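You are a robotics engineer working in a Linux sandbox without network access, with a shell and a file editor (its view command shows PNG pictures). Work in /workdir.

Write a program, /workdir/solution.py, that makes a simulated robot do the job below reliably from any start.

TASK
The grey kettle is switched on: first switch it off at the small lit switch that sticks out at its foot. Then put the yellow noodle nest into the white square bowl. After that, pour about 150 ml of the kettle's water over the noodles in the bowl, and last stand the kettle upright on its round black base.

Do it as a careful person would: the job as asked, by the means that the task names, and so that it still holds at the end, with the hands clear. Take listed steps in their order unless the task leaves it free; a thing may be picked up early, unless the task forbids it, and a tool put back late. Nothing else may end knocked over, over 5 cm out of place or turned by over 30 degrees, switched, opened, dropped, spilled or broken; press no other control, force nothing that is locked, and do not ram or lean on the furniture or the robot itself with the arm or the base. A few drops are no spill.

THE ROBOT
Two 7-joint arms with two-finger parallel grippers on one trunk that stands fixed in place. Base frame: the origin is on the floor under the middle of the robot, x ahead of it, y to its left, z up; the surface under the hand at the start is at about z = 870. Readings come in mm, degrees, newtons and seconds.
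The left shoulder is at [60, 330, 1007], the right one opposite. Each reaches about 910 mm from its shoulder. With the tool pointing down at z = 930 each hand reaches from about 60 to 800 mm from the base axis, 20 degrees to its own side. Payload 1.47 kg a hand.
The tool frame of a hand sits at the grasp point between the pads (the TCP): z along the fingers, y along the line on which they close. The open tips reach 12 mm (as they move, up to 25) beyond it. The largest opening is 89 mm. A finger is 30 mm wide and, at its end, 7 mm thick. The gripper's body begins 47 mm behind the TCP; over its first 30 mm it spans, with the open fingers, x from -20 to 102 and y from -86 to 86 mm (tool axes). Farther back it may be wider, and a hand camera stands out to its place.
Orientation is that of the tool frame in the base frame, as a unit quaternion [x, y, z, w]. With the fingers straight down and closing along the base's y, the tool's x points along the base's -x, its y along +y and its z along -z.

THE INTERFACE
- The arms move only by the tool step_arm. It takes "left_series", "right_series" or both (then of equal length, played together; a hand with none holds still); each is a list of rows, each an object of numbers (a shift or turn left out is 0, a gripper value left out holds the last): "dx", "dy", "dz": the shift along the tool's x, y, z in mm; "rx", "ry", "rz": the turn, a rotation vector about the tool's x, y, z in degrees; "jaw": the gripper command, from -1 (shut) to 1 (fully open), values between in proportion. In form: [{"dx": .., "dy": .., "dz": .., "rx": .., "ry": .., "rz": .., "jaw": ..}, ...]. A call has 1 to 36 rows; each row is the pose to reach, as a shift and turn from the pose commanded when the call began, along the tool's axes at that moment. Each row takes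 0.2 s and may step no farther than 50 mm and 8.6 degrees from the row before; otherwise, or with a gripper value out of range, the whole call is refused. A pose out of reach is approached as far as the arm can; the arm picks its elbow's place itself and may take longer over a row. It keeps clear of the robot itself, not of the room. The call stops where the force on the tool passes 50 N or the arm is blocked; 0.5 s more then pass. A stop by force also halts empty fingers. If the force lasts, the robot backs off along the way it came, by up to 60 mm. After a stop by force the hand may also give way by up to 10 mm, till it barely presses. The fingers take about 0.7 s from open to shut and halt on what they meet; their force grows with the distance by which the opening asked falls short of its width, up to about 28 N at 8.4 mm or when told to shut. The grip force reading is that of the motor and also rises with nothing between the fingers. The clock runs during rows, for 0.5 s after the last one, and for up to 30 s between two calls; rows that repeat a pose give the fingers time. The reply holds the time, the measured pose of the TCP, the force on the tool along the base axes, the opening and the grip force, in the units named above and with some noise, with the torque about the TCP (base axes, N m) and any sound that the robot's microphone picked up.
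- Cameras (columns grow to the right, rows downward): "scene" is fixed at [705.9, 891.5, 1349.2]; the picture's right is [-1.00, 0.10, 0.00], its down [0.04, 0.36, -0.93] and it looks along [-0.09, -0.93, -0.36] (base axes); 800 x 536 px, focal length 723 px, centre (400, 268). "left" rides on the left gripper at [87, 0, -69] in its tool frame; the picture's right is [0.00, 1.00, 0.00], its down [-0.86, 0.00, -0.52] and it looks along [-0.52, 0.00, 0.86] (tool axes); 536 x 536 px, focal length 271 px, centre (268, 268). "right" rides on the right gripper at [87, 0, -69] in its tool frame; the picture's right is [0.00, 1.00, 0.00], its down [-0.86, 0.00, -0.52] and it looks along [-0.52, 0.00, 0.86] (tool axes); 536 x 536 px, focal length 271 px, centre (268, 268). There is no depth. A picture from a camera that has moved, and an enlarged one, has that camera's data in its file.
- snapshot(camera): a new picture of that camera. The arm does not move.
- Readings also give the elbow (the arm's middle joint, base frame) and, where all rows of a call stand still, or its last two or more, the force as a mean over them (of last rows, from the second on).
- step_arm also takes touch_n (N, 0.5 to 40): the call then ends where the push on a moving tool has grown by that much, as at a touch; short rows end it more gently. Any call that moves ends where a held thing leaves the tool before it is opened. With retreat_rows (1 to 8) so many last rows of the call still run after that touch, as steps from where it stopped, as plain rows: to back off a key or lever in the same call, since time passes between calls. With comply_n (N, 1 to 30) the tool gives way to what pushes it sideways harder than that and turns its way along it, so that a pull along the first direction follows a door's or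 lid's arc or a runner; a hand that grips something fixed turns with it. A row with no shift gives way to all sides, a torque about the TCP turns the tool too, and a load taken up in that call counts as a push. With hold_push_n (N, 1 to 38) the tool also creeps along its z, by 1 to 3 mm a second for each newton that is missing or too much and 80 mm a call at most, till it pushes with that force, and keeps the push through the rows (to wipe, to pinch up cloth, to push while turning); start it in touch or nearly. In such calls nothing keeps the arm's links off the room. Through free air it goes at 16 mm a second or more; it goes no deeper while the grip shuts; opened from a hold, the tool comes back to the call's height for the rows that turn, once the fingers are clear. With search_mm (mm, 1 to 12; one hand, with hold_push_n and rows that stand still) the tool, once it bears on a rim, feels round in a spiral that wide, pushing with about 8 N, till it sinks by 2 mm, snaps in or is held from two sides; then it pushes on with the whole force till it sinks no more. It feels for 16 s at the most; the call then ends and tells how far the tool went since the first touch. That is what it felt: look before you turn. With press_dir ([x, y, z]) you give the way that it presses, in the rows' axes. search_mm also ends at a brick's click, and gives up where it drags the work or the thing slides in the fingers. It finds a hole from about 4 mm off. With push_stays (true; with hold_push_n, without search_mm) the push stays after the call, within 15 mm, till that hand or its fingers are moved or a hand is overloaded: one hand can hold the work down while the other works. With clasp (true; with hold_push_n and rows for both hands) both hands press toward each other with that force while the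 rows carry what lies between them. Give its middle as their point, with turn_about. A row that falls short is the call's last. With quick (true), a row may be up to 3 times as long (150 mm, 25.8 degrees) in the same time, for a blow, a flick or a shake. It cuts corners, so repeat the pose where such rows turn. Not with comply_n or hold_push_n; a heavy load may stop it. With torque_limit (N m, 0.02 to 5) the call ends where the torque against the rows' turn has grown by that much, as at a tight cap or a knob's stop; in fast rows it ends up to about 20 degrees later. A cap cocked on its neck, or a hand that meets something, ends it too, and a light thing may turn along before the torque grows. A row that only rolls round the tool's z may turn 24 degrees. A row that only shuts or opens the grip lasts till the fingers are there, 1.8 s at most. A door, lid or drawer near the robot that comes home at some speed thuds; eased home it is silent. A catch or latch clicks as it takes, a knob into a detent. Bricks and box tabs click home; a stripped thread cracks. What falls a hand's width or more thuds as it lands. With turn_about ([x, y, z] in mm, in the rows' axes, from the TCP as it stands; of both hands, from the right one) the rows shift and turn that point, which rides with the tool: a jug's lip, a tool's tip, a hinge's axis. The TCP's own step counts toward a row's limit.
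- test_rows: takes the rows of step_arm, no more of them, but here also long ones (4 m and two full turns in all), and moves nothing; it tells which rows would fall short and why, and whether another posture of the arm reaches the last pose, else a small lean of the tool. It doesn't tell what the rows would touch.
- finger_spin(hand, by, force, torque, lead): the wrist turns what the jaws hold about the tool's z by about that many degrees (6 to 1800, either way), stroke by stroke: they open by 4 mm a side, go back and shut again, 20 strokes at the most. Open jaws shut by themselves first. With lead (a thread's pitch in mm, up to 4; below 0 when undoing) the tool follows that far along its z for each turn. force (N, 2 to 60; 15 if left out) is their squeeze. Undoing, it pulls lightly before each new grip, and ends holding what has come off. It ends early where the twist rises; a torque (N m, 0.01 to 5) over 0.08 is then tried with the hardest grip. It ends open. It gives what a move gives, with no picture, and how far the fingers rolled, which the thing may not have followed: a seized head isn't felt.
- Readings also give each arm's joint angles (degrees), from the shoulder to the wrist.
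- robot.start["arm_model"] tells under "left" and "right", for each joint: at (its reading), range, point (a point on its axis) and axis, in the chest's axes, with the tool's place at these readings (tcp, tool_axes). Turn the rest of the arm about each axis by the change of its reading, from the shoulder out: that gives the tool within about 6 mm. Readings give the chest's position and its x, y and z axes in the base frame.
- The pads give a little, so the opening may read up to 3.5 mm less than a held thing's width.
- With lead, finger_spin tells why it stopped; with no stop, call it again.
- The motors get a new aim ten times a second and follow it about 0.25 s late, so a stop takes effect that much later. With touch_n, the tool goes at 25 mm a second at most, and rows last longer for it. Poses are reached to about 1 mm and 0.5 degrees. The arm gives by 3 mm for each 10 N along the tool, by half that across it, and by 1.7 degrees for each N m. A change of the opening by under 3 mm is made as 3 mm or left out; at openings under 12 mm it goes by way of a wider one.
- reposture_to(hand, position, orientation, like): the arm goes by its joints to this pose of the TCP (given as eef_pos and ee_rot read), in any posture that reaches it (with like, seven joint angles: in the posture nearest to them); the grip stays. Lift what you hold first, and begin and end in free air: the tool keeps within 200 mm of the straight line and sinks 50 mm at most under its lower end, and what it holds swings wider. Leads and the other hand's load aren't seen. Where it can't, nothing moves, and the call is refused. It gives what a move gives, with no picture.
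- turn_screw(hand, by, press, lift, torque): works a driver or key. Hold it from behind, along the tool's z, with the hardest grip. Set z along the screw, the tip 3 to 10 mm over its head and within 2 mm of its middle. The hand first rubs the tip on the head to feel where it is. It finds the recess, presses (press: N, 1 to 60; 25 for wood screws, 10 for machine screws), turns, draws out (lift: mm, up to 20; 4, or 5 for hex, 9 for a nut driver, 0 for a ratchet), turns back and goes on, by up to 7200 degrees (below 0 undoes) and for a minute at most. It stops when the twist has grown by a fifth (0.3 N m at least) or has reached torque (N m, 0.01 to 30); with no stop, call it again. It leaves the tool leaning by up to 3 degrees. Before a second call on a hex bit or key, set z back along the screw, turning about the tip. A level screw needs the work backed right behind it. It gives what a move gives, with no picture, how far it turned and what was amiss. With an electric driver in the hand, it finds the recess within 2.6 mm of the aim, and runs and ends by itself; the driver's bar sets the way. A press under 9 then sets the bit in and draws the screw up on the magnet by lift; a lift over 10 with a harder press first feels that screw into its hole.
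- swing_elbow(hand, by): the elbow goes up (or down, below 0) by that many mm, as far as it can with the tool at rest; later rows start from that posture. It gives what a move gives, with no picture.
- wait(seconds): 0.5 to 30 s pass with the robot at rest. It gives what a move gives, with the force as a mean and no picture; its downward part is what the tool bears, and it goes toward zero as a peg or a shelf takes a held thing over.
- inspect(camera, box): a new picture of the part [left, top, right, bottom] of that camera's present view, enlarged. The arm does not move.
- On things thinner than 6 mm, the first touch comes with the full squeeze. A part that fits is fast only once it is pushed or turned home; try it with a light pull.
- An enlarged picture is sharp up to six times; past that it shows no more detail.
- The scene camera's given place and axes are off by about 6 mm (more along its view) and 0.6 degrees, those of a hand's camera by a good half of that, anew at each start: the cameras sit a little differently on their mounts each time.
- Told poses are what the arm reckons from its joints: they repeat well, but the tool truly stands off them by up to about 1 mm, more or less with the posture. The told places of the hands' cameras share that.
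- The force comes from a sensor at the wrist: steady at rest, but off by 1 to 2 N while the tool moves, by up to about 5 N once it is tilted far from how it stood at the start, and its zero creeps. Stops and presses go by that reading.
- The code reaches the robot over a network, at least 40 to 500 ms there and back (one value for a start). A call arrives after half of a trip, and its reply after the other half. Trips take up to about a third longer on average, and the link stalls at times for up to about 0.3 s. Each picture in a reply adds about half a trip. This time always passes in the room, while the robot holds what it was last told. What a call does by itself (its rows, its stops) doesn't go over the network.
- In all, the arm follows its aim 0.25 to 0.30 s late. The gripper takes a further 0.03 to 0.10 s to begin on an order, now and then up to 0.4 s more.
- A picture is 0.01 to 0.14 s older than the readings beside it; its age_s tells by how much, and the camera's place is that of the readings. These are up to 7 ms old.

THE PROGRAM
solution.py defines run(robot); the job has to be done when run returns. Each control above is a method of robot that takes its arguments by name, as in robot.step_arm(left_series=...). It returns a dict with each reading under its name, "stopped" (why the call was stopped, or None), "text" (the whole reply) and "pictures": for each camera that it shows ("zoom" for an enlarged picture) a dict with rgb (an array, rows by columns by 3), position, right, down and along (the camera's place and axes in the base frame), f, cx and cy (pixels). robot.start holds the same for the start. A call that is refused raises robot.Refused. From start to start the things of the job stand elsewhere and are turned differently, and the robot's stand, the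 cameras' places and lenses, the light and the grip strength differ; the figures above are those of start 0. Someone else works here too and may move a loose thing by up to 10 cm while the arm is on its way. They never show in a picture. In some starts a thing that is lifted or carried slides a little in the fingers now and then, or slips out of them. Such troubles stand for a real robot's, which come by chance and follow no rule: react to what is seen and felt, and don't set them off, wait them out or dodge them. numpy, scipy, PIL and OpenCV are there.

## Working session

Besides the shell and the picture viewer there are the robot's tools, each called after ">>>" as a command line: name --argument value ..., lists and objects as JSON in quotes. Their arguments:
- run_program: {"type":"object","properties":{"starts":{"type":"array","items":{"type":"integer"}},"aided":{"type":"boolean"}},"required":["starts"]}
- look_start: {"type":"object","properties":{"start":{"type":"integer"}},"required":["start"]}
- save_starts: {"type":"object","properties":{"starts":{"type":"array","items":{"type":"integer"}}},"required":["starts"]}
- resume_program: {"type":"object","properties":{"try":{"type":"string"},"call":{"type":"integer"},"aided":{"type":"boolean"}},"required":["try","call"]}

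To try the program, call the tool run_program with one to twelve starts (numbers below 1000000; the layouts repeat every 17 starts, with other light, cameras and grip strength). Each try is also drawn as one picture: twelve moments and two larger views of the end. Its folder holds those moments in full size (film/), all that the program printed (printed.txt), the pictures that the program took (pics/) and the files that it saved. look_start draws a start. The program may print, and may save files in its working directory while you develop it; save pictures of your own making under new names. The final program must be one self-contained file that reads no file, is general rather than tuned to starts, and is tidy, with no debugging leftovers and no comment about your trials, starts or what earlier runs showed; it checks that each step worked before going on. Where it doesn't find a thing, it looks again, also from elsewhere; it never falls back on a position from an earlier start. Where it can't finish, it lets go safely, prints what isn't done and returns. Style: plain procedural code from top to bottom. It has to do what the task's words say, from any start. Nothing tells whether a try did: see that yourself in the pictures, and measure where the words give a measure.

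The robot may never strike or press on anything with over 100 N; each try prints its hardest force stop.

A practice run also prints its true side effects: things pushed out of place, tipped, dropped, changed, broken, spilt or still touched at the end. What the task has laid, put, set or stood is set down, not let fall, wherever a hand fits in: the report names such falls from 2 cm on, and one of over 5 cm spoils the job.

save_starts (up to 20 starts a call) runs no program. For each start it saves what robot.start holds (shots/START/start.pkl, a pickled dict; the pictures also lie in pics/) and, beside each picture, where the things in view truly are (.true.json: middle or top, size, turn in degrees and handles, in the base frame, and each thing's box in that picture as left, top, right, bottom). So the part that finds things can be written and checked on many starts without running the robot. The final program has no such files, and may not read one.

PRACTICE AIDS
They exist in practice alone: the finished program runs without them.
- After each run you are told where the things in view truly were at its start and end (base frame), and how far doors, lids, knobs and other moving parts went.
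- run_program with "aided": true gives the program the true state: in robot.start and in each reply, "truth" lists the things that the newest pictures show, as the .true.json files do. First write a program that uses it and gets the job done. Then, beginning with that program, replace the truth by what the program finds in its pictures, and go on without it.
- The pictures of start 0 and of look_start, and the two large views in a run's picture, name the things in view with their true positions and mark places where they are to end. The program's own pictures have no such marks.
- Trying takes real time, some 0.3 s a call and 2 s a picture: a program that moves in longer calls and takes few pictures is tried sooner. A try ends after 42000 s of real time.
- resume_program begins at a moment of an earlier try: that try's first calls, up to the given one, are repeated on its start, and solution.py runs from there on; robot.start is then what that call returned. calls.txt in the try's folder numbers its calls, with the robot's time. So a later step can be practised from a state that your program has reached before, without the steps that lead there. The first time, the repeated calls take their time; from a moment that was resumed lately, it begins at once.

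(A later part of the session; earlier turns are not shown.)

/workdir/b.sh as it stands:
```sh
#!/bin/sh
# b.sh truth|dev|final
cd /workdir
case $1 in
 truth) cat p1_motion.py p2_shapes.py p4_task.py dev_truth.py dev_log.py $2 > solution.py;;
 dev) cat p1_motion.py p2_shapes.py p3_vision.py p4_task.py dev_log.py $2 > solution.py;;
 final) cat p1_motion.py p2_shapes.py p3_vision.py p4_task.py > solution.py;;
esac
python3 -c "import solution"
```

```bash
cd /workdir; cat dev_log.py; cat d.sh; cat vt.py; ./b.sh dev; wc -l solution.py
```

```text
# ================================================================ DEV: logging
import pickle, sys, time
np.set_printoptions(precision=1, suppress=True, linewidth=200)
T0 = time.time()
DEV = dict(T={}, log=[], n=0, last={}, lines=[])


def dlog(*a):
    DEV["lines"].append(" ".join(str(x) for x in a))


def true_pose(thing):
    T = DEV["T"]
    if thing == "kettle":
        k, s = T["kettle"], T["kettle switch"]
        A = [[31.5, 0, 98], [125.3, 0, 113], [36.5, -63.2, 22]]
        B = [k["centre"], k["handles"][0], s["pivot"]]
        if "kettle lid" in T:
            A += [[60, 0, 195]]; B += [T["kettle lid"]["pivot"]]
        A, B = np.array(A), np.array(B, float)
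        R = Rotation.align_vectors(np.r_[B - B.mean(0), [np.array(s["axis"]) * 80]], np.r_[A - A.mean(0), [[69.3, 40, 0]]])[0].as_matrix()
        if k["tilt"] == 0 and k["foot_top_z"][0] < SEAT + 2:
            return at_height(np.array(k["centre"]) - 31.5 * toward(k["yaw"]), SEAT), turn(UP * k["yaw"])
        return B.mean(0) - R @ A.mean(0) - [1.0, 0.7, 1.7], R
    t = T[{"bowl": "square bowl", "nest": "noodle nest", "base": "kettle base" if "kettle base" in T else "kettle"}[thing]]
    c = np.array(t["centre"]) - (31.5 * toward(t["yaw"]) if t["name"] == "kettle" else 0)
    return at_height(c, TABLE), turn(UP * t["yaw"])


def dev_note(reply):
    for t in reply.get("truth", []):
        if "centre" not in t: continue
        DEV["T"][t["name"]] = t
        key = np.r_[t["centre"], t.get("now", 0), t.get("tilt", 0)]
        old = DEV["last"].get(t["name"])
        held = "held" in state and t["name"].startswith("kettle") and "base" not in t["name"]
        if old is None: DEV["last"][t["name"]] = key
        elif np.abs(key - old).max() > 1.5 and not (held and t["name"] != "kettle lid") and not (held and abs(key[3] - old[3]) < 1.5):
            dlog("      ~", t["name"], key, t.get("yaw", ""))
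            DEV["last"][t["name"]] = key


plain_call = call


def call(name, **a):
    who = [f.f_code.co_name for f in (sys._getframe(k) for k in range(1, 5))]
    try:
        r = plain_call(name, **a)
    except state["robot"].Refused as e:
        dlog("REFUSED", name, e); raise
    DEV["n"] += 1
    if name in ("snapshot", "inspect"):
        dlog(f"{DEV['n']:3d} {name} {a['camera']} {who[1:3]}")
        dev_note(r)
        DEV["log"].append(dict(camera=a["camera"], who=who, T=dict(DEV["T"]), seen=[t["name"] for t in r.get("truth", [])], held=state.get("held"),
                               belief={k: state.get(k) for k in ("kettle", "bowl", "nest", "base")},
                               readings={k: v for k, v in state["readings"].items() if k.startswith(("left_", "right_"))}))
        return r
    h = a.get("hand") or ("left" if "left_series" in a else "right")
    p, R = hand_pose(h)
    notes = [l for l in r["text"].split("\n") if not l.startswith(("left_", "right_", "time_s", "chest", "right joints", "left joints"))]
    extra = ""
    if "held" in state and h == "right" and "kettle" in DEV["T"]:
        for t in r.get("truth", []):
            if "centre" in t: DEV["T"][t["name"]] = t
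        d = compose(inverse(kettle_now()), true_pose("kettle"))
        extra = f" slip={d[0]}{turn_of(d[1])}"
    dlog(f"{DEV['n']:3d} {r['time_s']:5.1f} [{time.time() - T0:.0f}] {'<'.join(who[1:])} {h[0]} p={p} F={np.array(r.get(h + '_mean force', r[h + '_contact_force']))} T={np.round(np.array(r[h + '_torque']) * 100).astype(int)} gap={r[h + '_finger_gap']}/{r[h + '_grasp_force']:.0f}"
          f" q={','.join(str(round(v)) for v in r[h + '_joint angles'])}{extra}", *[n[:110] for n in notes])
    dev_note(r)
    return r


plain_spot = spot


def spot(picture, thing, *a, **k):
    global match
    plain, got = match, []
    match = lambda *b: got.append(plain(*b)) or got[-1]
    try:
        ok = plain_spot(picture, thing, *a, **k)
    finally:
        match = plain
    e = ""
    try:
        t = true_pose(thing)
        d = wrapped(heading_of(state[thing][1][:, 0]) - heading_of(t[1][:, 0]))
        e = np.r_[(state[thing][0] - t[0])[:2], d if thing == "kettle" else (d + 45) % 90 - 45 if thing == "bowl" else 0]
    except KeyError:
        pass
    dlog("      SPOT", thing, ok, state[thing][0][:2].round(), "err", e, " ".join(f"{s:.2f}/{q:.2f}{'*' if apart(p[0], state[thing][0]) < 5 else ''}" for p, s, q in got))
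    return ok


plain_check_grip = check_grip


def check_grip():
    before = kettle_now()
    plain_check_grip()
    d = compose(inverse(before), kettle_now())
    e = compose(inverse(true_pose("kettle")), kettle_now()) if "kettle" in DEV["T"] else d
    dlog("      GRIP change", d[0], turn_of(d[1]), "err", e[0], turn_of(e[1]))


plain_run = run


def run(robot):
    state["robot"] = robot
    dev_note(robot.start)
    t0 = time.process_time()
    try:
        plain_run(robot)
    finally:
        print("cpu", round(time.process_time() - t0, 1))
        open("dev.txt", "w").write("\n".join(DEV["lines"]) + "\n")
        pickle.dump(dict(log=DEV["log"], start={k: v for k, v in robot.start.items() if k != "pictures"}), open("log.pkl", "wb"))
#!/bin/sh
# d.sh rundir : short view of dev log
grep -v "weigh_kettle\|first_water\|^ *[0-9]* snapshot\|^ *[0-9]* inspect" runs/$1/dev.txt | sed -e 's/ T=\[[^]]*\]//' -e 's/ q=[-0-9,]*//' -e 's/follow<//' | cut -c1-${2:-170}
import sys,os,glob,pickle,json
exec(open('/workdir/p1_motion.py').read()); exec(open('/workdir/p2_shapes.py').read()); exec(open('/workdir/'+os.environ.get('V','p3_vision.py')).read())
from data import load,run_log,hp
np.set_printoptions(precision=1,suppress=True,linewidth=200)
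state['mount']={}
def start(n):
    st=pickle.load(open(f'/workdir/shots/{n}/start.pkl','rb')); state['readings']=st; state['mount']={}; return st
def draw(pic,outl,pose,reach=2,scale=2,box=None,gamma=.7):
    im=(255*(pic['rgb'][:,:,::-1]/255.)**gamma).astype(np.uint8); im[pic['open']<.5]//=2
    im=cv2.resize(im,None,fx=scale,fy=scale,interpolation=cv2.INTER_CUBIC)
    P,T,N,F=edges_near(pic,outline_at(pic,outl,pose),reach); px=project(pic,P)
    for p,t,f in zip(px,T,F):
        ok=f and np.linalg.norm(p-t)<1.2
        cv2.circle(im,tuple(int(v) for v in (p+.5)*scale*16),20,(0,255,0) if ok else (0,0,255),-1,cv2.LINE_AA,4)
    if box=='auto' and len(px):
        c=(px.min(0)+px.max(0))/2*scale; r=np.ptp(px,axis=0).max()*scale*.62+10
        im=cv2.getRectSubPix(im,(int(2*r),int(2*r)),tuple(map(float,c)))
    return im
def sheet(ims,cols,size,name='m',labels=None):
    ims=[cv2.resize(i,(size,size),interpolation=cv2.INTER_AREA) for i in ims]
    for k,i in enumerate(ims):
        if labels: cv2.putText(i,str(labels[k]),(3,16),0,.5,(0,255,255),1,cv2.LINE_AA)
    while len(ims)%cols: ims.append(ims[0]*0)
    cv2.imwrite(f'/workdir/pics/{name}.png',np.vstack([np.hstack(ims[k:k+cols]) for k in range(0,len(ims),cols)]))
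def true_pose(T,thing):
    if thing == "kettle":
        k, s = T["kettle"], T["kettle switch"]
        A = [[31.5, 0, 98], [125.3, 0, 113], [36.5, -63.2, 22]]
        B = [k["centre"], k["handles"][0], s["pivot"]]
        if "kettle lid" in T:
            A += [[60, 0, 195]]; B += [T["kettle lid"]["pivot"]]
        A, B = np.array(A), np.array(B, float)
        R = Rotation.align_vectors(np.r_[B - B.mean(0), [np.array(s["axis"]) * 80]], np.r_[A - A.mean(0), [[69.3, 40, 0]]])[0].as_matrix()
        if k["tilt"] == 0 and k["foot_top_z"][0] < SEAT + 2:
            return at_height(np.array(k["centre"]) - 31.5 * toward(k["yaw"]), SEAT), turn(UP * k["yaw"])
        return B.mean(0) - R @ A.mean(0) - [1.0, 0.7, 1.7], R
    t = T[{"bowl": "square bowl", "nest": "noodle nest", "base": "kettle base" if "kettle base" in T else "kettle"}[thing]]
    c = np.array(t["centre"]) - (31.5 * toward(t["yaw"]) if t["name"] == "kettle" else 0)
    return at_height(c, TABLE), turn(UP * t["yaw"])
def open_run(d):
    L=run_log(d); state['readings']=L['start']; state['mount']={}
    for h in SIDE:
        pic=prepared(load(f'{d}/pics/000_{h}.png'),'scene'); tool=hand_pose(h)
        p,c,q=fit(pic,finger_outline,tool,[8,8,8,0,0,0],(20,12,6,3,2))
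        state['mount'][h]=compose(inverse(p),tool)
    return L['log']
def pic_of(e):
    state['readings']=e['readings']; state['off']=e['T']['kettle switch']['now']<7; return prepared(load(e['file']),e['camera'])

def calibrated_start(n):
    st=start(n)
    for h in SIDE:
        tool=hand_pose(h); p,c,q=fit(prepared(st['pictures'][h],'scene'),finger_outline,tool,[8,8,8,0,0,0],(20,12,6,3,2)); state['mount'][h]=compose(inverse(p),tool)
    return st

OUT=dict(kettle=kettle_outline,bowl=bowl_outline,nest=nest_outline,base=base_outline)
def err(th,p,t):
    a=wrapped(heading_of(p[1][:,0])-heading_of(t[1][:,0]))
    return np.r_[(p[0]-t[0])[:2],a if th=='kettle' else (a+45)%90-45 if th=='bowl' else 0]
def wrapped(a): return (a+180)%360-180
1341 solution.py
```

>>> run_program --starts '[17,18,19,22,27,46,21,23,24,31,32,33]' --aided true

```text
start 17: the program ran to its end; ended at 334 s after 180 calls; force stops 0; side effects: spilled 6 ml or g; something was spilt; picture: runs/022_start17/film.png
truly, at the start (base frame, mm): kettle switch middle [814.0, -107.0, 899.0], turned to 14.0 degrees (shut 0.0, open 14.0); noodle nest middle [443.0, 294.0, 884.0], turned 33.0 degrees; square bowl middle [602.0, -63.0, 904.0], turned 5.0 degrees; kettle middle [910.0, -83.0, 984.0], turned -90.0 degrees; kitchen scale tare button middle [534.0, 105.0, 889.0], slid to -0.0 (shut 0.0, open 2.0); dish cloth middle [383.0, -294.0, 885.0], its own corners [[451.0, -181.0, 871.0], [454.0, -330.0, 874.0], [345.0, -387.0, 872.0], [234.0, -252.0, 866.0]], 40% lying open; kitchen scale middle [620.0, 160.0, 879.0], turned -90.0 degrees
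truly, at the end (base frame, mm): kettle switch middle [815.0, -110.0, 908.0], turned to 0.0 degrees (shut 0.0, open 14.0); noodle nest middle [606.0, -73.0, 908.0], turned 23.0 degrees; square bowl middle [601.0, -63.0, 904.0], turned 5.0 degrees; kettle middle [911.0, -86.0, 984.0], turned -90.0 degrees; dish cloth middle [383.0, -294.0, 885.0], its own corners [[451.0, -181.0, 871.0], [454.0, -330.0, 874.0], [345.0, -387.0, 872.0], [234.0, -252.0, 866.0]], 40% lying open; measuring jug middle [400.0, 635.0, 942.0], turned -90.0 degrees; tongs middle [625.0, 464.0, 885.0], turned -90.0 degrees; kitchen scale tare button middle [534.0, 105.0, 889.0], slid to -0.0 (shut 0.0, open 2.0); kitchen scale middle [620.0, 160.0, 879.0], turned -90.0 degrees
truly, parts that move: kettle switch turns from 0 (shut) to 14 (open) degrees: 14 at the start, 0 to 14 on the way, 0 at the end; kitchen scale tare button slides from 0 (shut) to 2 (open) mm: -0 at the start, -0 to -0 on the way, -0 at the end; kettle lid turns from 0 (shut) to 82 (open) degrees: -0 at the start, -0 to -0 on the way, -0 at the end; water valve turns from 0 (shut) to 90 (open) degrees: 90 at the start, 90 to 90 on the way, 90 at the end
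cpu 21.3

start 18: the program ran to its end; ended at 240 s after 164 calls; force stops 0; side effects: none; picture: runs/022_start18/film.png
truly, at the start (base frame, mm): kettle switch middle [814.0, -107.0, 899.0], turned to 14.0 degrees (shut 0.0, open 14.0); noodle nest middle [334.0, 357.0, 884.0], turned -137.0 degrees; square bowl middle [613.0, -20.0, 904.0], turned 168.0 degrees; kettle middle [910.0, -84.0, 984.0], turned -90.0 degrees; dish cloth middle [382.0, -294.0, 885.0], its own corners [[451.0, -181.0, 871.0], [454.0, -330.0, 874.0], [345.0, -387.0, 872.0], [234.0, -252.0, 866.0]], 40% lying open; kitchen scale tare button middle [534.0, 105.0, 889.0], slid to -0.0 (shut 0.0, open 2.0); kitchen scale middle [620.0, 160.0, 879.0], turned -90.0 degrees
truly, at the end (base frame, mm): kettle switch middle [810.0, -104.0, 908.0], turned to 0.0 degrees (shut 0.0, open 14.0); noodle nest middle [623.0, -25.0, 906.0], turned 120.0 degrees; square bowl middle [613.0, -20.0, 904.0], turned 168.0 degrees; kettle middle [907.0, -83.0, 984.0], turned -91.0 degrees; dish cloth middle [382.0, -294.0, 885.0], its own corners [[451.0, -181.0, 871.0], [454.0, -330.0, 874.0], [345.0, -387.0, 872.0], [234.0, -252.0, 866.0]], 40% lying open; measuring jug middle [400.0, 635.0, 942.0], turned -90.0 degrees; tongs middle [625.0, 464.0, 885.0], turned -90.0 degrees; kitchen scale tare button middle [534.0, 105.0, 889.0], slid to -0.0 (shut 0.0, open 2.0); kitchen scale middle [620.0, 160.0, 879.0], turned -90.0 degrees
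truly, parts that move: kettle switch turns from 0 (shut) to 14 (open) degrees: 14 at the start, 0 to 14 on the way, 0 at the end; kitchen scale tare button slides from 0 (shut) to 2 (open) mm: -0 at the start, -0 to -0 on the way, -0 at the end; kettle lid turns from 0 (shut) to 82 (open) degrees: -0 at the start, -0 to -0 on the way, -0 at the end; dial turns from 0 (shut) to 355 (open) degrees: 0 at the start, 0 to 0 on the way, 0 at the end; water valve turns from 0 (shut) to 90 (open) degrees: 90 at the start, 90 to 90 on the way, 90 at the end
cpu 19.0

start 19: the program ran to its end; ended at 180 s after 123 calls; force stops 0; side effects: none; picture: runs/022_start19/film.png
truly, at the start (base frame, mm): kettle switch middle [764.0, -57.0, 899.0], turned to 14.0 degrees (shut 0.0, open 14.0); noodle nest middle [344.0, 252.0, 884.0], turned -33.0 degrees; square bowl middle [606.0, -128.0, 904.0], turned 115.0 degrees; kettle middle [860.0, -33.0, 984.0], turned -90.0 degrees; kitchen scale tare button middle [484.0, 155.0, 889.0], slid to -0.0 (shut 0.0, open 2.0); dish cloth middle [333.0, -244.0, 885.0], its own corners [[401.0, -131.0, 871.0], [404.0, -280.0, 874.0], [295.0, -337.0, 872.0], [184.0, -202.0, 866.0]], 40% lying open; kitchen scale middle [570.0, 210.0, 879.0], turned -90.0 degrees
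truly, at the end (base frame, mm): kettle switch middle [763.0, -57.0, 908.0], turned to 0.0 degrees (shut 0.0, open 14.0); noodle nest middle [344.0, 252.0, 884.0], turned -33.0 degrees; square bowl middle [606.0, -128.0, 904.0], turned 100.0 degrees; kettle middle [860.0, -33.0, 984.0], turned -90.0 degrees; dish cloth middle [333.0, -244.0, 885.0], its own corners [[401.0, -131.0, 871.0], [404.0, -280.0, 874.0], [295.0, -337.0, 872.0], [184.0, -202.0, 866.0]], 40% lying open; kitchen scale tare button middle [484.0, 155.0, 889.0], slid to -0.0 (shut 0.0, open 2.0); tongs middle [575.0, 514.0, 885.0], turned -90.0 degrees; kitchen scale middle [570.0, 210.0, 879.0], turned -90.0 degrees; measuring jug middle [350.0, 685.0, 942.0], turned -90.0 degrees
truly, parts that move: kettle switch turns from 0 (shut) to 14 (open) degrees: 14 at the start, 0 to 14 on the way, 0 at the end; kitchen scale tare button slides from 0 (shut) to 2 (open) mm: -0 at the start, -0 to -0 on the way, -0 at the end; kettle lid turns from 0 (shut) to 82 (open) degrees: -0 at the start, -0 to -0 on the way, -0 at the end
Stopped: the nest could not be brought into the bowl. Not done: put the nest into the bowl, lift the kettle, pour the water, stand the kettle on its base.
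cpu 20.1

start 22: the program ran to its end; ended at 270 s after 187 calls; force stops 0; side effects: none; picture: runs/022_start22/film.png
truly, at the start (base frame, mm): kettle switch middle [764.0, -57.0, 899.0], turned to 14.0 degrees (shut 0.0, open 14.0); noodle nest middle [474.0, 370.0, 884.0], turned -163.0 degrees; square bowl middle [590.0, -140.0, 904.0], turned -139.0 degrees; kettle middle [860.0, -33.0, 984.0], turned -90.0 degrees; kitchen scale tare button middle [484.0, 155.0, 889.0], slid to -0.0 (shut 0.0, open 2.0); kitchen scale middle [570.0, 210.0, 879.0], turned -90.0 degrees; dish cloth middle [333.0, -244.0, 885.0], its own corners [[401.0, -131.0, 871.0], [404.0, -280.0, 874.0], [295.0, -337.0, 872.0], [184.0, -202.0, 866.0]], 40% lying open
truly, at the end (base frame, mm): kettle switch middle [766.0, -60.0, 908.0], turned to 0.0 degrees (shut 0.0, open 14.0); noodle nest middle [573.0, -60.0, 907.0], turned -178.0 degrees; square bowl middle [566.0, -51.0, 904.0], turned -138.0 degrees; kettle middle [862.0, -35.0, 984.0], turned -90.0 degrees; dish cloth middle [333.0, -244.0, 885.0], its own corners [[401.0, -131.0, 871.0], [404.0, -280.0, 874.0], [295.0, -337.0, 872.0], [184.0, -202.0, 866.0]], 40% lying open; kitchen scale tare button middle [484.0, 155.0, 889.0], slid to -0.0 (shut 0.0, open 2.0); tongs middle [575.0, 514.0, 885.0], turned -90.0 degrees; kitchen scale middle [570.0, 210.0, 879.0], turned -90.0 degrees; measuring jug middle [350.0, 685.0, 942.0], turned -90.0 degrees
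truly, parts that move: kettle switch turns from 0 (shut) to 14 (open) degrees: 14 at the start, 0 to 14 on the way, 0 at the end; kitchen scale tare button slides from 0 (shut) to 2 (open) mm: -0 at the start, -0 to -0 on the way, -0 at the end; kettle lid turns from 0 (shut) to 82 (open) degrees: -0 at the start, -0 to -0 on the way, -0 at the end; dial turns from 0 (shut) to 355 (open) degrees: 0 at the start, 0 to 0 on the way, 0 at the end; water valve turns from 0 (shut) to 90 (open) degrees: 90 at the start, 90 to 90 on the way, 90 at the end
cpu 20.9

start 27: the program ran to its end; ended at 335 s after 207 calls; force stops 0; side effects: none; picture: runs/022_start27/film.png
truly, at the start (base frame, mm): kettle switch middle [764.0, -57.0, 899.0], turned to 14.0 degrees (shut 0.0, open 14.0); noodle nest middle [348.0, 64.0, 884.0], turned 147.0 degrees; square bowl middle [644.0, -59.0, 904.0], turned -62.0 degrees; kettle middle [860.0, -34.0, 984.0], turned -90.0 degrees; kitchen scale tare button middle [484.0, 155.0, 889.0], slid to -0.0 (shut 0.0, open 2.0); dish cloth middle [332.0, -244.0, 885.0], its own corners [[401.0, -131.0, 871.0], [404.0, -280.0, 874.0], [295.0, -337.0, 872.0], [184.0, -202.0, 866.0]], 40% lying open; kitchen scale middle [570.0, 210.0, 879.0], turned -90.0 degrees
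truly, at the end (base frame, mm): kettle switch middle [764.0, -57.0, 908.0], turned to 0.0 degrees (shut 0.0, open 14.0); noodle nest middle [648.0, -69.0, 906.0], turned 119.0 degrees; square bowl middle [646.0, -60.0, 904.0], turned -59.0 degrees; kettle middle [860.0, -30.0, 984.0], turned -88.0 degrees; dish cloth middle [332.0, -244.0, 885.0], its own corners [[401.0, -131.0, 871.0], [404.0, -280.0, 874.0], [295.0, -337.0, 872.0], [184.0, -202.0, 866.0]], 40% lying open; kitchen scale tare button middle [484.0, 155.0, 889.0], slid to -0.0 (shut 0.0, open 2.0); tongs middle [575.0, 514.0, 885.0], turned -90.0 degrees; kitchen scale middle [570.0, 210.0, 879.0], turned -90.0 degrees; measuring jug middle [350.0, 685.0, 942.0], turned -90.0 degrees
truly, parts that move: kettle switch turns from 0 (shut) to 14 (open) degrees: 14 at the start, 0 to 14 on the way, 0 at the end; kitchen scale tare button slides from 0 (shut) to 2 (open) mm: -0 at the start, -0 to -0 on the way, -0 at the end; kettle lid turns from 0 (shut) to 82 (open) degrees: -0 at the start, -0 to -0 on the way, -0 at the end; dial turns from 0 (shut) to 355 (open) degrees: 0 at the start, 0 to 0 on the way, 0 at the end; water valve turns from 0 (shut) to 90 (open) degrees: 90 at the start, 90 to 90 on the way, 90 at the end
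cpu 31.4

start 46: the program ran to its end; ended at 278 s after 194 calls; force stops 0; side effects: none; picture: runs/022_start46/film.png
truly, at the start (base frame, mm): kettle switch middle [764.0, -107.0, 899.0], turned to 14.0 degrees (shut 0.0, open 14.0); noodle nest middle [239.0, 129.0, 884.0], turned -179.0 degrees; square bowl middle [622.0, -159.0, 904.0], turned 60.0 degrees; kettle middle [860.0, -83.0, 984.0], turned -90.0 degrees; kitchen scale tare button middle [484.0, 105.0, 889.0], slid to -0.0 (shut 0.0, open 2.0); kitchen scale middle [570.0, 160.0, 879.0], turned -90.0 degrees; dish cloth middle [333.0, -294.0, 885.0], its own corners [[401.0, -181.0, 871.0], [404.0, -330.0, 874.0], [295.0, -387.0, 872.0], [184.0, -252.0, 866.0]], 40% lying open
truly, at the end (base frame, mm): kettle switch middle [761.0, -106.0, 908.0], turned to 0.0 degrees (shut 0.0, open 14.0); noodle nest middle [622.0, -148.0, 907.0], turned -177.0 degrees; square bowl middle [620.0, -158.0, 904.0], turned 75.0 degrees; kettle middle [858.0, -83.0, 984.0], turned -90.0 degrees; dish cloth middle [333.0, -294.0, 885.0], its own corners [[401.0, -181.0, 871.0], [404.0, -330.0, 874.0], [295.0, -387.0, 872.0], [184.0, -252.0, 866.0]], 40% lying open; tongs middle [575.0, 464.0, 885.0], turned -90.0 degrees; kitchen scale tare button middle [484.0, 105.0, 889.0], slid to -0.0 (shut 0.0, open 2.0); kitchen scale middle [570.0, 160.0, 879.0], turned -90.0 degrees
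truly, parts that move: kettle switch turns from 0 (shut) to 14 (open) degrees: 14 at the start, 0 to 14 on the way, 0 at the end; kitchen scale tare button slides from 0 (shut) to 2 (open) mm: -0 at the start, -0 to -0 on the way, -0 at the end; kettle lid turns from 0 (shut) to 82 (open) degrees: -0 at the start, -0 to -0 on the way, -0 at the end; water valve turns from 0 (shut) to 90 (open) degrees: 90 at the start, 90 to 90 on the way, 90 at the end
cpu 22.5

start 21: the program ran to its end; ended at 262 s after 167 calls; force stops 0; side effects: none; picture: runs/022_start21/film.png
truly, at the start (base frame, mm): kettle switch middle [764.0, -57.0, 899.0], turned to 14.0 degrees (shut 0.0, open 14.0); noodle nest middle [231.0, 19.0, 884.0], turned -68.0 degrees; square bowl middle [545.0, -51.0, 904.0], turned -158.0 degrees; kettle middle [860.0, -34.0, 984.0], turned -90.0 degrees; kitchen scale tare button middle [484.0, 155.0, 889.0], slid to -0.0 (shut 0.0, open 2.0); dish cloth middle [332.0, -244.0, 885.0], its own corners [[401.0, -131.0, 871.0], [404.0, -280.0, 874.0], [295.0, -337.0, 872.0], [184.0, -202.0, 866.0]], 40% lying open; kitchen scale middle [570.0, 210.0, 879.0], turned -90.0 degrees
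truly, at the end (base frame, mm): kettle switch middle [761.0, -55.0, 908.0], turned to 0.0 degrees (shut 0.0, open 14.0); noodle nest middle [550.0, -63.0, 909.0], turned -53.0 degrees; square bowl middle [545.0, -52.0, 904.0], turned -158.0 degrees; kettle middle [858.0, -32.0, 984.0], turned -91.0 degrees; dish cloth middle [332.0, -244.0, 885.0], its own corners [[401.0, -131.0, 871.0], [404.0, -280.0, 874.0], [295.0, -337.0, 872.0], [184.0, -202.0, 866.0]], 40% lying open; kitchen scale tare button middle [484.0, 155.0, 889.0], slid to -0.0 (shut 0.0, open 2.0); tongs middle [575.0, 514.0, 885.0], turned -90.0 degrees; kitchen scale middle [570.0, 210.0, 879.0], turned -90.0 degrees; measuring jug middle [350.0, 685.0, 942.0], turned -90.0 degrees
truly, parts that move: kettle switch turns from 0 (shut) to 14 (open) degrees: 14 at the start, 0 to 14 on the way, 0 at the end; kitchen scale tare button slides from 0 (shut) to 2 (open) mm: -0 at the start, -0 to -0 on the way, -0 at the end; kettle lid turns from 0 (shut) to 82 (open) degrees: -0 at the start, -0 to -0 on the way, -0 at the end; water valve turns from 0 (shut) to 90 (open) degrees: 90 at the start, 90 to 90 on the way, 90 at the end
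cpu 22.1

start 23: the program ran to its end; ended at 294 s after 154 calls; force stops 0; side effects: spilled 7 ml or g; something was spilt; picture: runs/022_start23/film.png
truly, at the start (base frame, mm): kettle switch middle [764.0, -157.0, 899.0], turned to 14.0 degrees (shut 0.0, open 14.0); noodle nest middle [232.0, 173.0, 884.0], turned -15.0 degrees; square bowl middle [585.0, -93.0, 904.0], turned -12.0 degrees; kettle middle [860.0, -134.0, 984.0], turned -90.0 degrees; dish cloth middle [332.0, -344.0, 885.0], its own corners [[401.0, -231.0, 871.0], [404.0, -380.0, 874.0], [295.0, -437.0, 872.0], [184.0, -302.0, 866.0]], 40% lying open; kitchen scale tare button middle [484.0, 55.0, 889.0], slid to -0.0 (shut 0.0, open 2.0)
truly, at the end (base frame, mm): kettle switch middle [767.0, -162.0, 908.0], turned to 0.0 degrees (shut 0.0, open 14.0); noodle nest middle [590.0, -83.0, 905.0], turned 148.0 degrees; square bowl middle [587.0, -94.0, 904.0], turned -11.0 degrees; kettle middle [863.0, -137.0, 984.0], turned -89.0 degrees; dish cloth middle [332.0, -344.0, 885.0], its own corners [[401.0, -231.0, 871.0], [404.0, -380.0, 874.0], [295.0, -437.0, 872.0], [184.0, -302.0, 866.0]], 40% lying open; kitchen scale middle [570.0, 110.0, 879.0], turned -90.0 degrees; kitchen scale tare button middle [484.0, 55.0, 889.0], slid to -0.0 (shut 0.0, open 2.0)
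truly, parts that move: kettle switch turns from 0 (shut) to 14 (open) degrees: 14 at the start, 0 to 14 on the way, 0 at the end; kitchen scale tare button slides from 0 (shut) to 2 (open) mm: -0 at the start, -0 to -0 on the way, -0 at the end; kettle lid turns from 0 (shut) to 82 (open) degrees: -0 at the start, -0 to -0 on the way, -0 at the end; water valve turns from 0 (shut) to 90 (open) degrees: 90 at the start, 90 to 90 on the way, 90 at the end
cpu 22.4

start 24: the program ran to its end; ended at 342 s after 212 calls; force stops 1, the hardest at 62 N; side effects: none; picture: runs/022_start24/film.png
truly, at the start (base frame, mm): kettle switch middle [764.0, -107.0, 899.0], turned to 14.0 degrees (shut 0.0, open 14.0); noodle nest middle [385.0, 218.0, 884.0], turned 113.0 degrees; square bowl middle [555.0, -163.0, 904.0], turned -116.0 degrees; kettle middle [860.0, -84.0, 984.0], turned -90.0 degrees; dish cloth middle [332.0, -294.0, 885.0], its own corners [[401.0, -181.0, 871.0], [404.0, -330.0, 874.0], [295.0, -387.0, 872.0], [184.0, -252.0, 866.0]], 40% lying open; kitchen scale tare button middle [484.0, 105.0, 889.0], slid to -0.0 (shut 0.0, open 2.0)
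truly, at the end (base frame, mm): kettle switch middle [767.0, -110.0, 908.0], turned to 0.0 degrees (shut 0.0, open 14.0); noodle nest middle [565.0, -167.0, 905.0], turned 144.0 degrees; square bowl middle [555.0, -163.0, 904.0], turned -116.0 degrees; kettle middle [863.0, -86.0, 984.0], turned -90.0 degrees; dish cloth middle [332.0, -294.0, 885.0], its own corners [[401.0, -181.0, 871.0], [404.0, -330.0, 874.0], [295.0, -387.0, 872.0], [184.0, -252.0, 866.0]], 40% lying open; tongs middle [575.0, 464.0, 885.0], turned -90.0 degrees; measuring jug middle [350.0, 635.0, 942.0], turned -90.0 degrees; kitchen scale tare button middle [484.0, 105.0, 889.0], slid to -0.0 (shut 0.0, open 2.0); kitchen scale middle [570.0, 160.0, 879.0], turned -90.0 degrees
truly, parts that move: kettle switch turns from 0 (shut) to 14 (open) degrees: 14 at the start, 0 to 14 on the way, 0 at the end; kitchen scale tare button slides from 0 (shut) to 2 (open) mm: -0 at the start, -0 to -0 on the way, -0 at the end; kettle lid turns from 0 (shut) to 82 (open) degrees: -0 at the start, -0 to -0 on the way, -0 at the end; dial turns from 0 (shut) to 355 (open) degrees: 0 at the start, 0 to 0 on the way, 0 at the end; water valve turns from 0 (shut) to 90 (open) degrees: 90 at the start, 90 to 90 on the way, 90 at the end
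cpu 35.6

start 31: the program ran to its end; ended at 424 s after 299 calls; force stops 0; side effects: none; picture: runs/022_start31/film.png
truly, at the start (base frame, mm): kettle switch middle [764.0, -57.0, 899.0], turned to 14.0 degrees (shut 0.0, open 14.0); noodle nest middle [341.0, 151.0, 884.0], turned 164.0 degrees; square bowl middle [539.0, 48.0, 904.0], turned -90.0 degrees; kettle middle [860.0, -34.0, 984.0], turned -90.0 degrees; dish cloth middle [332.0, -244.0, 885.0], its own corners [[401.0, -131.0, 871.0], [404.0, -280.0, 874.0], [295.0, -337.0, 872.0], [184.0, -202.0, 866.0]], 40% lying open; kitchen scale tare button middle [484.0, 155.0, 889.0], slid to -0.0 (shut 0.0, open 2.0)
truly, at the end (base frame, mm): kettle switch middle [763.0, -57.0, 908.0], turned to 0.0 degrees (shut 0.0, open 14.0); noodle nest middle [546.0, 39.0, 907.0], turned -177.0 degrees; square bowl middle [537.0, 49.0, 904.0], turned -90.0 degrees; kettle middle [859.0, -34.0, 984.0], turned -90.0 degrees; dish cloth middle [332.0, -244.0, 885.0], its own corners [[401.0, -131.0, 871.0], [404.0, -280.0, 874.0], [295.0, -337.0, 872.0], [184.0, -202.0, 866.0]], 40% lying open; kitchen scale tare button middle [484.0, 155.0, 889.0], slid to -0.0 (shut 0.0, open 2.0); kitchen scale middle [570.0, 210.0, 879.0], turned -90.0 degrees; lid middle [756.0, 268.0, 929.0], turned -95.0 degrees
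truly, parts that move: kettle switch turns from 0 (shut) to 14 (open) degrees: 14 at the start, 0 to 14 on the way, 0 at the end; kitchen scale tare button slides from 0 (shut) to 2 (open) mm: -0 at the start, -0 to -0 on the way, -0 at the end; kettle lid turns from 0 (shut) to 82 (open) degrees: -0 at the start, -0 to -0 on the way, -0 at the end; dial turns from 0 (shut) to 355 (open) degrees: 0 at the start, 0 to 0 on the way, 0 at the end; water valve turns from 0 (shut) to 90 (open) degrees: 90 at the start, 90 to 90 on the way, 90 at the end
cpu 57.9

start 32: the program ran to its end; ended at 271 s after 168 calls; force stops 0; side effects: none; picture: runs/022_start32/film.png
truly, at the start (base frame, mm): kettle switch middle [764.0, -7.0, 899.0], turned to 14.0 degrees (shut 0.0, open 14.0); noodle nest middle [543.0, 104.0, 884.0], turned 139.0 degrees; square bowl middle [519.0, -151.0, 904.0], turned 12.0 degrees; kettle middle [860.0, 17.0, 984.0], turned -90.0 degrees; dish cloth middle [333.0, -194.0, 885.0], its own corners [[401.0, -81.0, 871.0], [404.0, -230.0, 874.0], [295.0, -287.0, 872.0], [184.0, -152.0, 866.0]], 40% lying open; kitchen scale tare button middle [484.0, 205.0, 889.0], slid to -0.0 (shut 0.0, open 2.0); kitchen scale middle [570.0, 260.0, 879.0], turned -90.0 degrees
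truly, at the end (base frame, mm): kettle switch middle [765.0, -8.0, 908.0], turned to 0.0 degrees (shut 0.0, open 14.0); noodle nest middle [523.0, -141.0, 908.0], turned -125.0 degrees; square bowl middle [519.0, -151.0, 904.0], turned 12.0 degrees; kettle middle [861.0, 16.0, 984.0], turned -90.0 degrees; kitchen scale tare button middle [484.0, 205.0, 889.0], slid to -0.0 (shut 0.0, open 2.0); dish cloth middle [332.0, -194.0, 885.0], its own corners [[401.0, -81.0, 871.0], [404.0, -230.0, 874.0], [295.0, -287.0, 872.0], [184.0, -152.0, 866.0]], 40% lying open; kitchen scale middle [570.0, 260.0, 879.0], turned -90.0 degrees; tongs middle [575.0, 564.0, 885.0], turned -90.0 degrees; measuring jug middle [350.0, 735.0, 942.0], turned -90.0 degrees; lid middle [770.0, 320.0, 929.0], turned -90.0 degrees
truly, parts that move: kettle switch turns from 0 (shut) to 14 (open) degrees: 14 at the start, 0 to 14 on the way, 0 at the end; kitchen scale tare button slides from 0 (shut) to 2 (open) mm: -0 at the start, -0 to -0 on the way, -0 at the end; kettle lid turns from 0 (shut) to 82 (open) degrees: -0 at the start, -0 to -0 on the way, -0 at the end; water valve turns from 0 (shut) to 90 (open) degrees: 90 at the start, 90 to 90 on the way, 90 at the end
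cpu 23.8

start 33: the program ran to its end; ended at 279 s after 196 calls; force stops 0; side effects: none; picture: runs/022_start33/film.png
truly, at the start (base frame, mm): kettle switch middle [764.0, -107.0, 899.0], turned to 14.0 degrees (shut 0.0, open 14.0); noodle nest middle [274.0, 333.0, 884.0], turned 156.0 degrees; square bowl middle [528.0, -36.0, 904.0], turned 155.0 degrees; kettle middle [860.0, -83.0, 984.0], turned -90.0 degrees; kitchen scale tare button middle [484.0, 105.0, 889.0], slid to -0.0 (shut 0.0, open 2.0); kitchen scale middle [570.0, 160.0, 879.0], turned -90.0 degrees; dish cloth middle [333.0, -294.0, 885.0], its own corners [[401.0, -181.0, 871.0], [404.0, -330.0, 874.0], [295.0, -387.0, 872.0], [184.0, -252.0, 866.0]], 40% lying open
truly, at the end (base frame, mm): kettle switch middle [766.0, -109.0, 908.0], turned to 0.0 degrees (shut 0.0, open 14.0); noodle nest middle [530.0, -47.0, 909.0], turned 134.0 degrees; square bowl middle [528.0, -36.0, 904.0], turned 155.0 degrees; kettle middle [862.0, -84.0, 984.0], turned -89.0 degrees; dish cloth middle [333.0, -294.0, 885.0], its own corners [[401.0, -181.0, 871.0], [404.0, -330.0, 874.0], [295.0, -387.0, 872.0], [184.0, -252.0, 866.0]], 40% lying open; tongs middle [575.0, 464.0, 885.0], turned -90.0 degrees; measuring jug middle [350.0, 635.0, 942.0], turned -90.0 degrees; kitchen scale tare button middle [484.0, 105.0, 889.0], slid to -0.0 (shut 0.0, open 2.0); kitchen scale middle [570.0, 160.0, 879.0], turned -90.0 degrees
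truly, parts that move: kettle switch turns from 0 (shut) to 14 (open) degrees: 14 at the start, 0 to 14 on the way, 0 at the end; kitchen scale tare button slides from 0 (shut) to 2 (open) mm: -0 at the start, -0 to -0 on the way, -0 at the end; kettle lid turns from 0 (shut) to 82 (open) degrees: -0 at the start, -0 to -0 on the way, -0 at the end; water valve turns from 0 (shut) to 90 (open) degrees: 90 at the start, 90 to 90 on the way, 90 at the end
cpu 28.9
```

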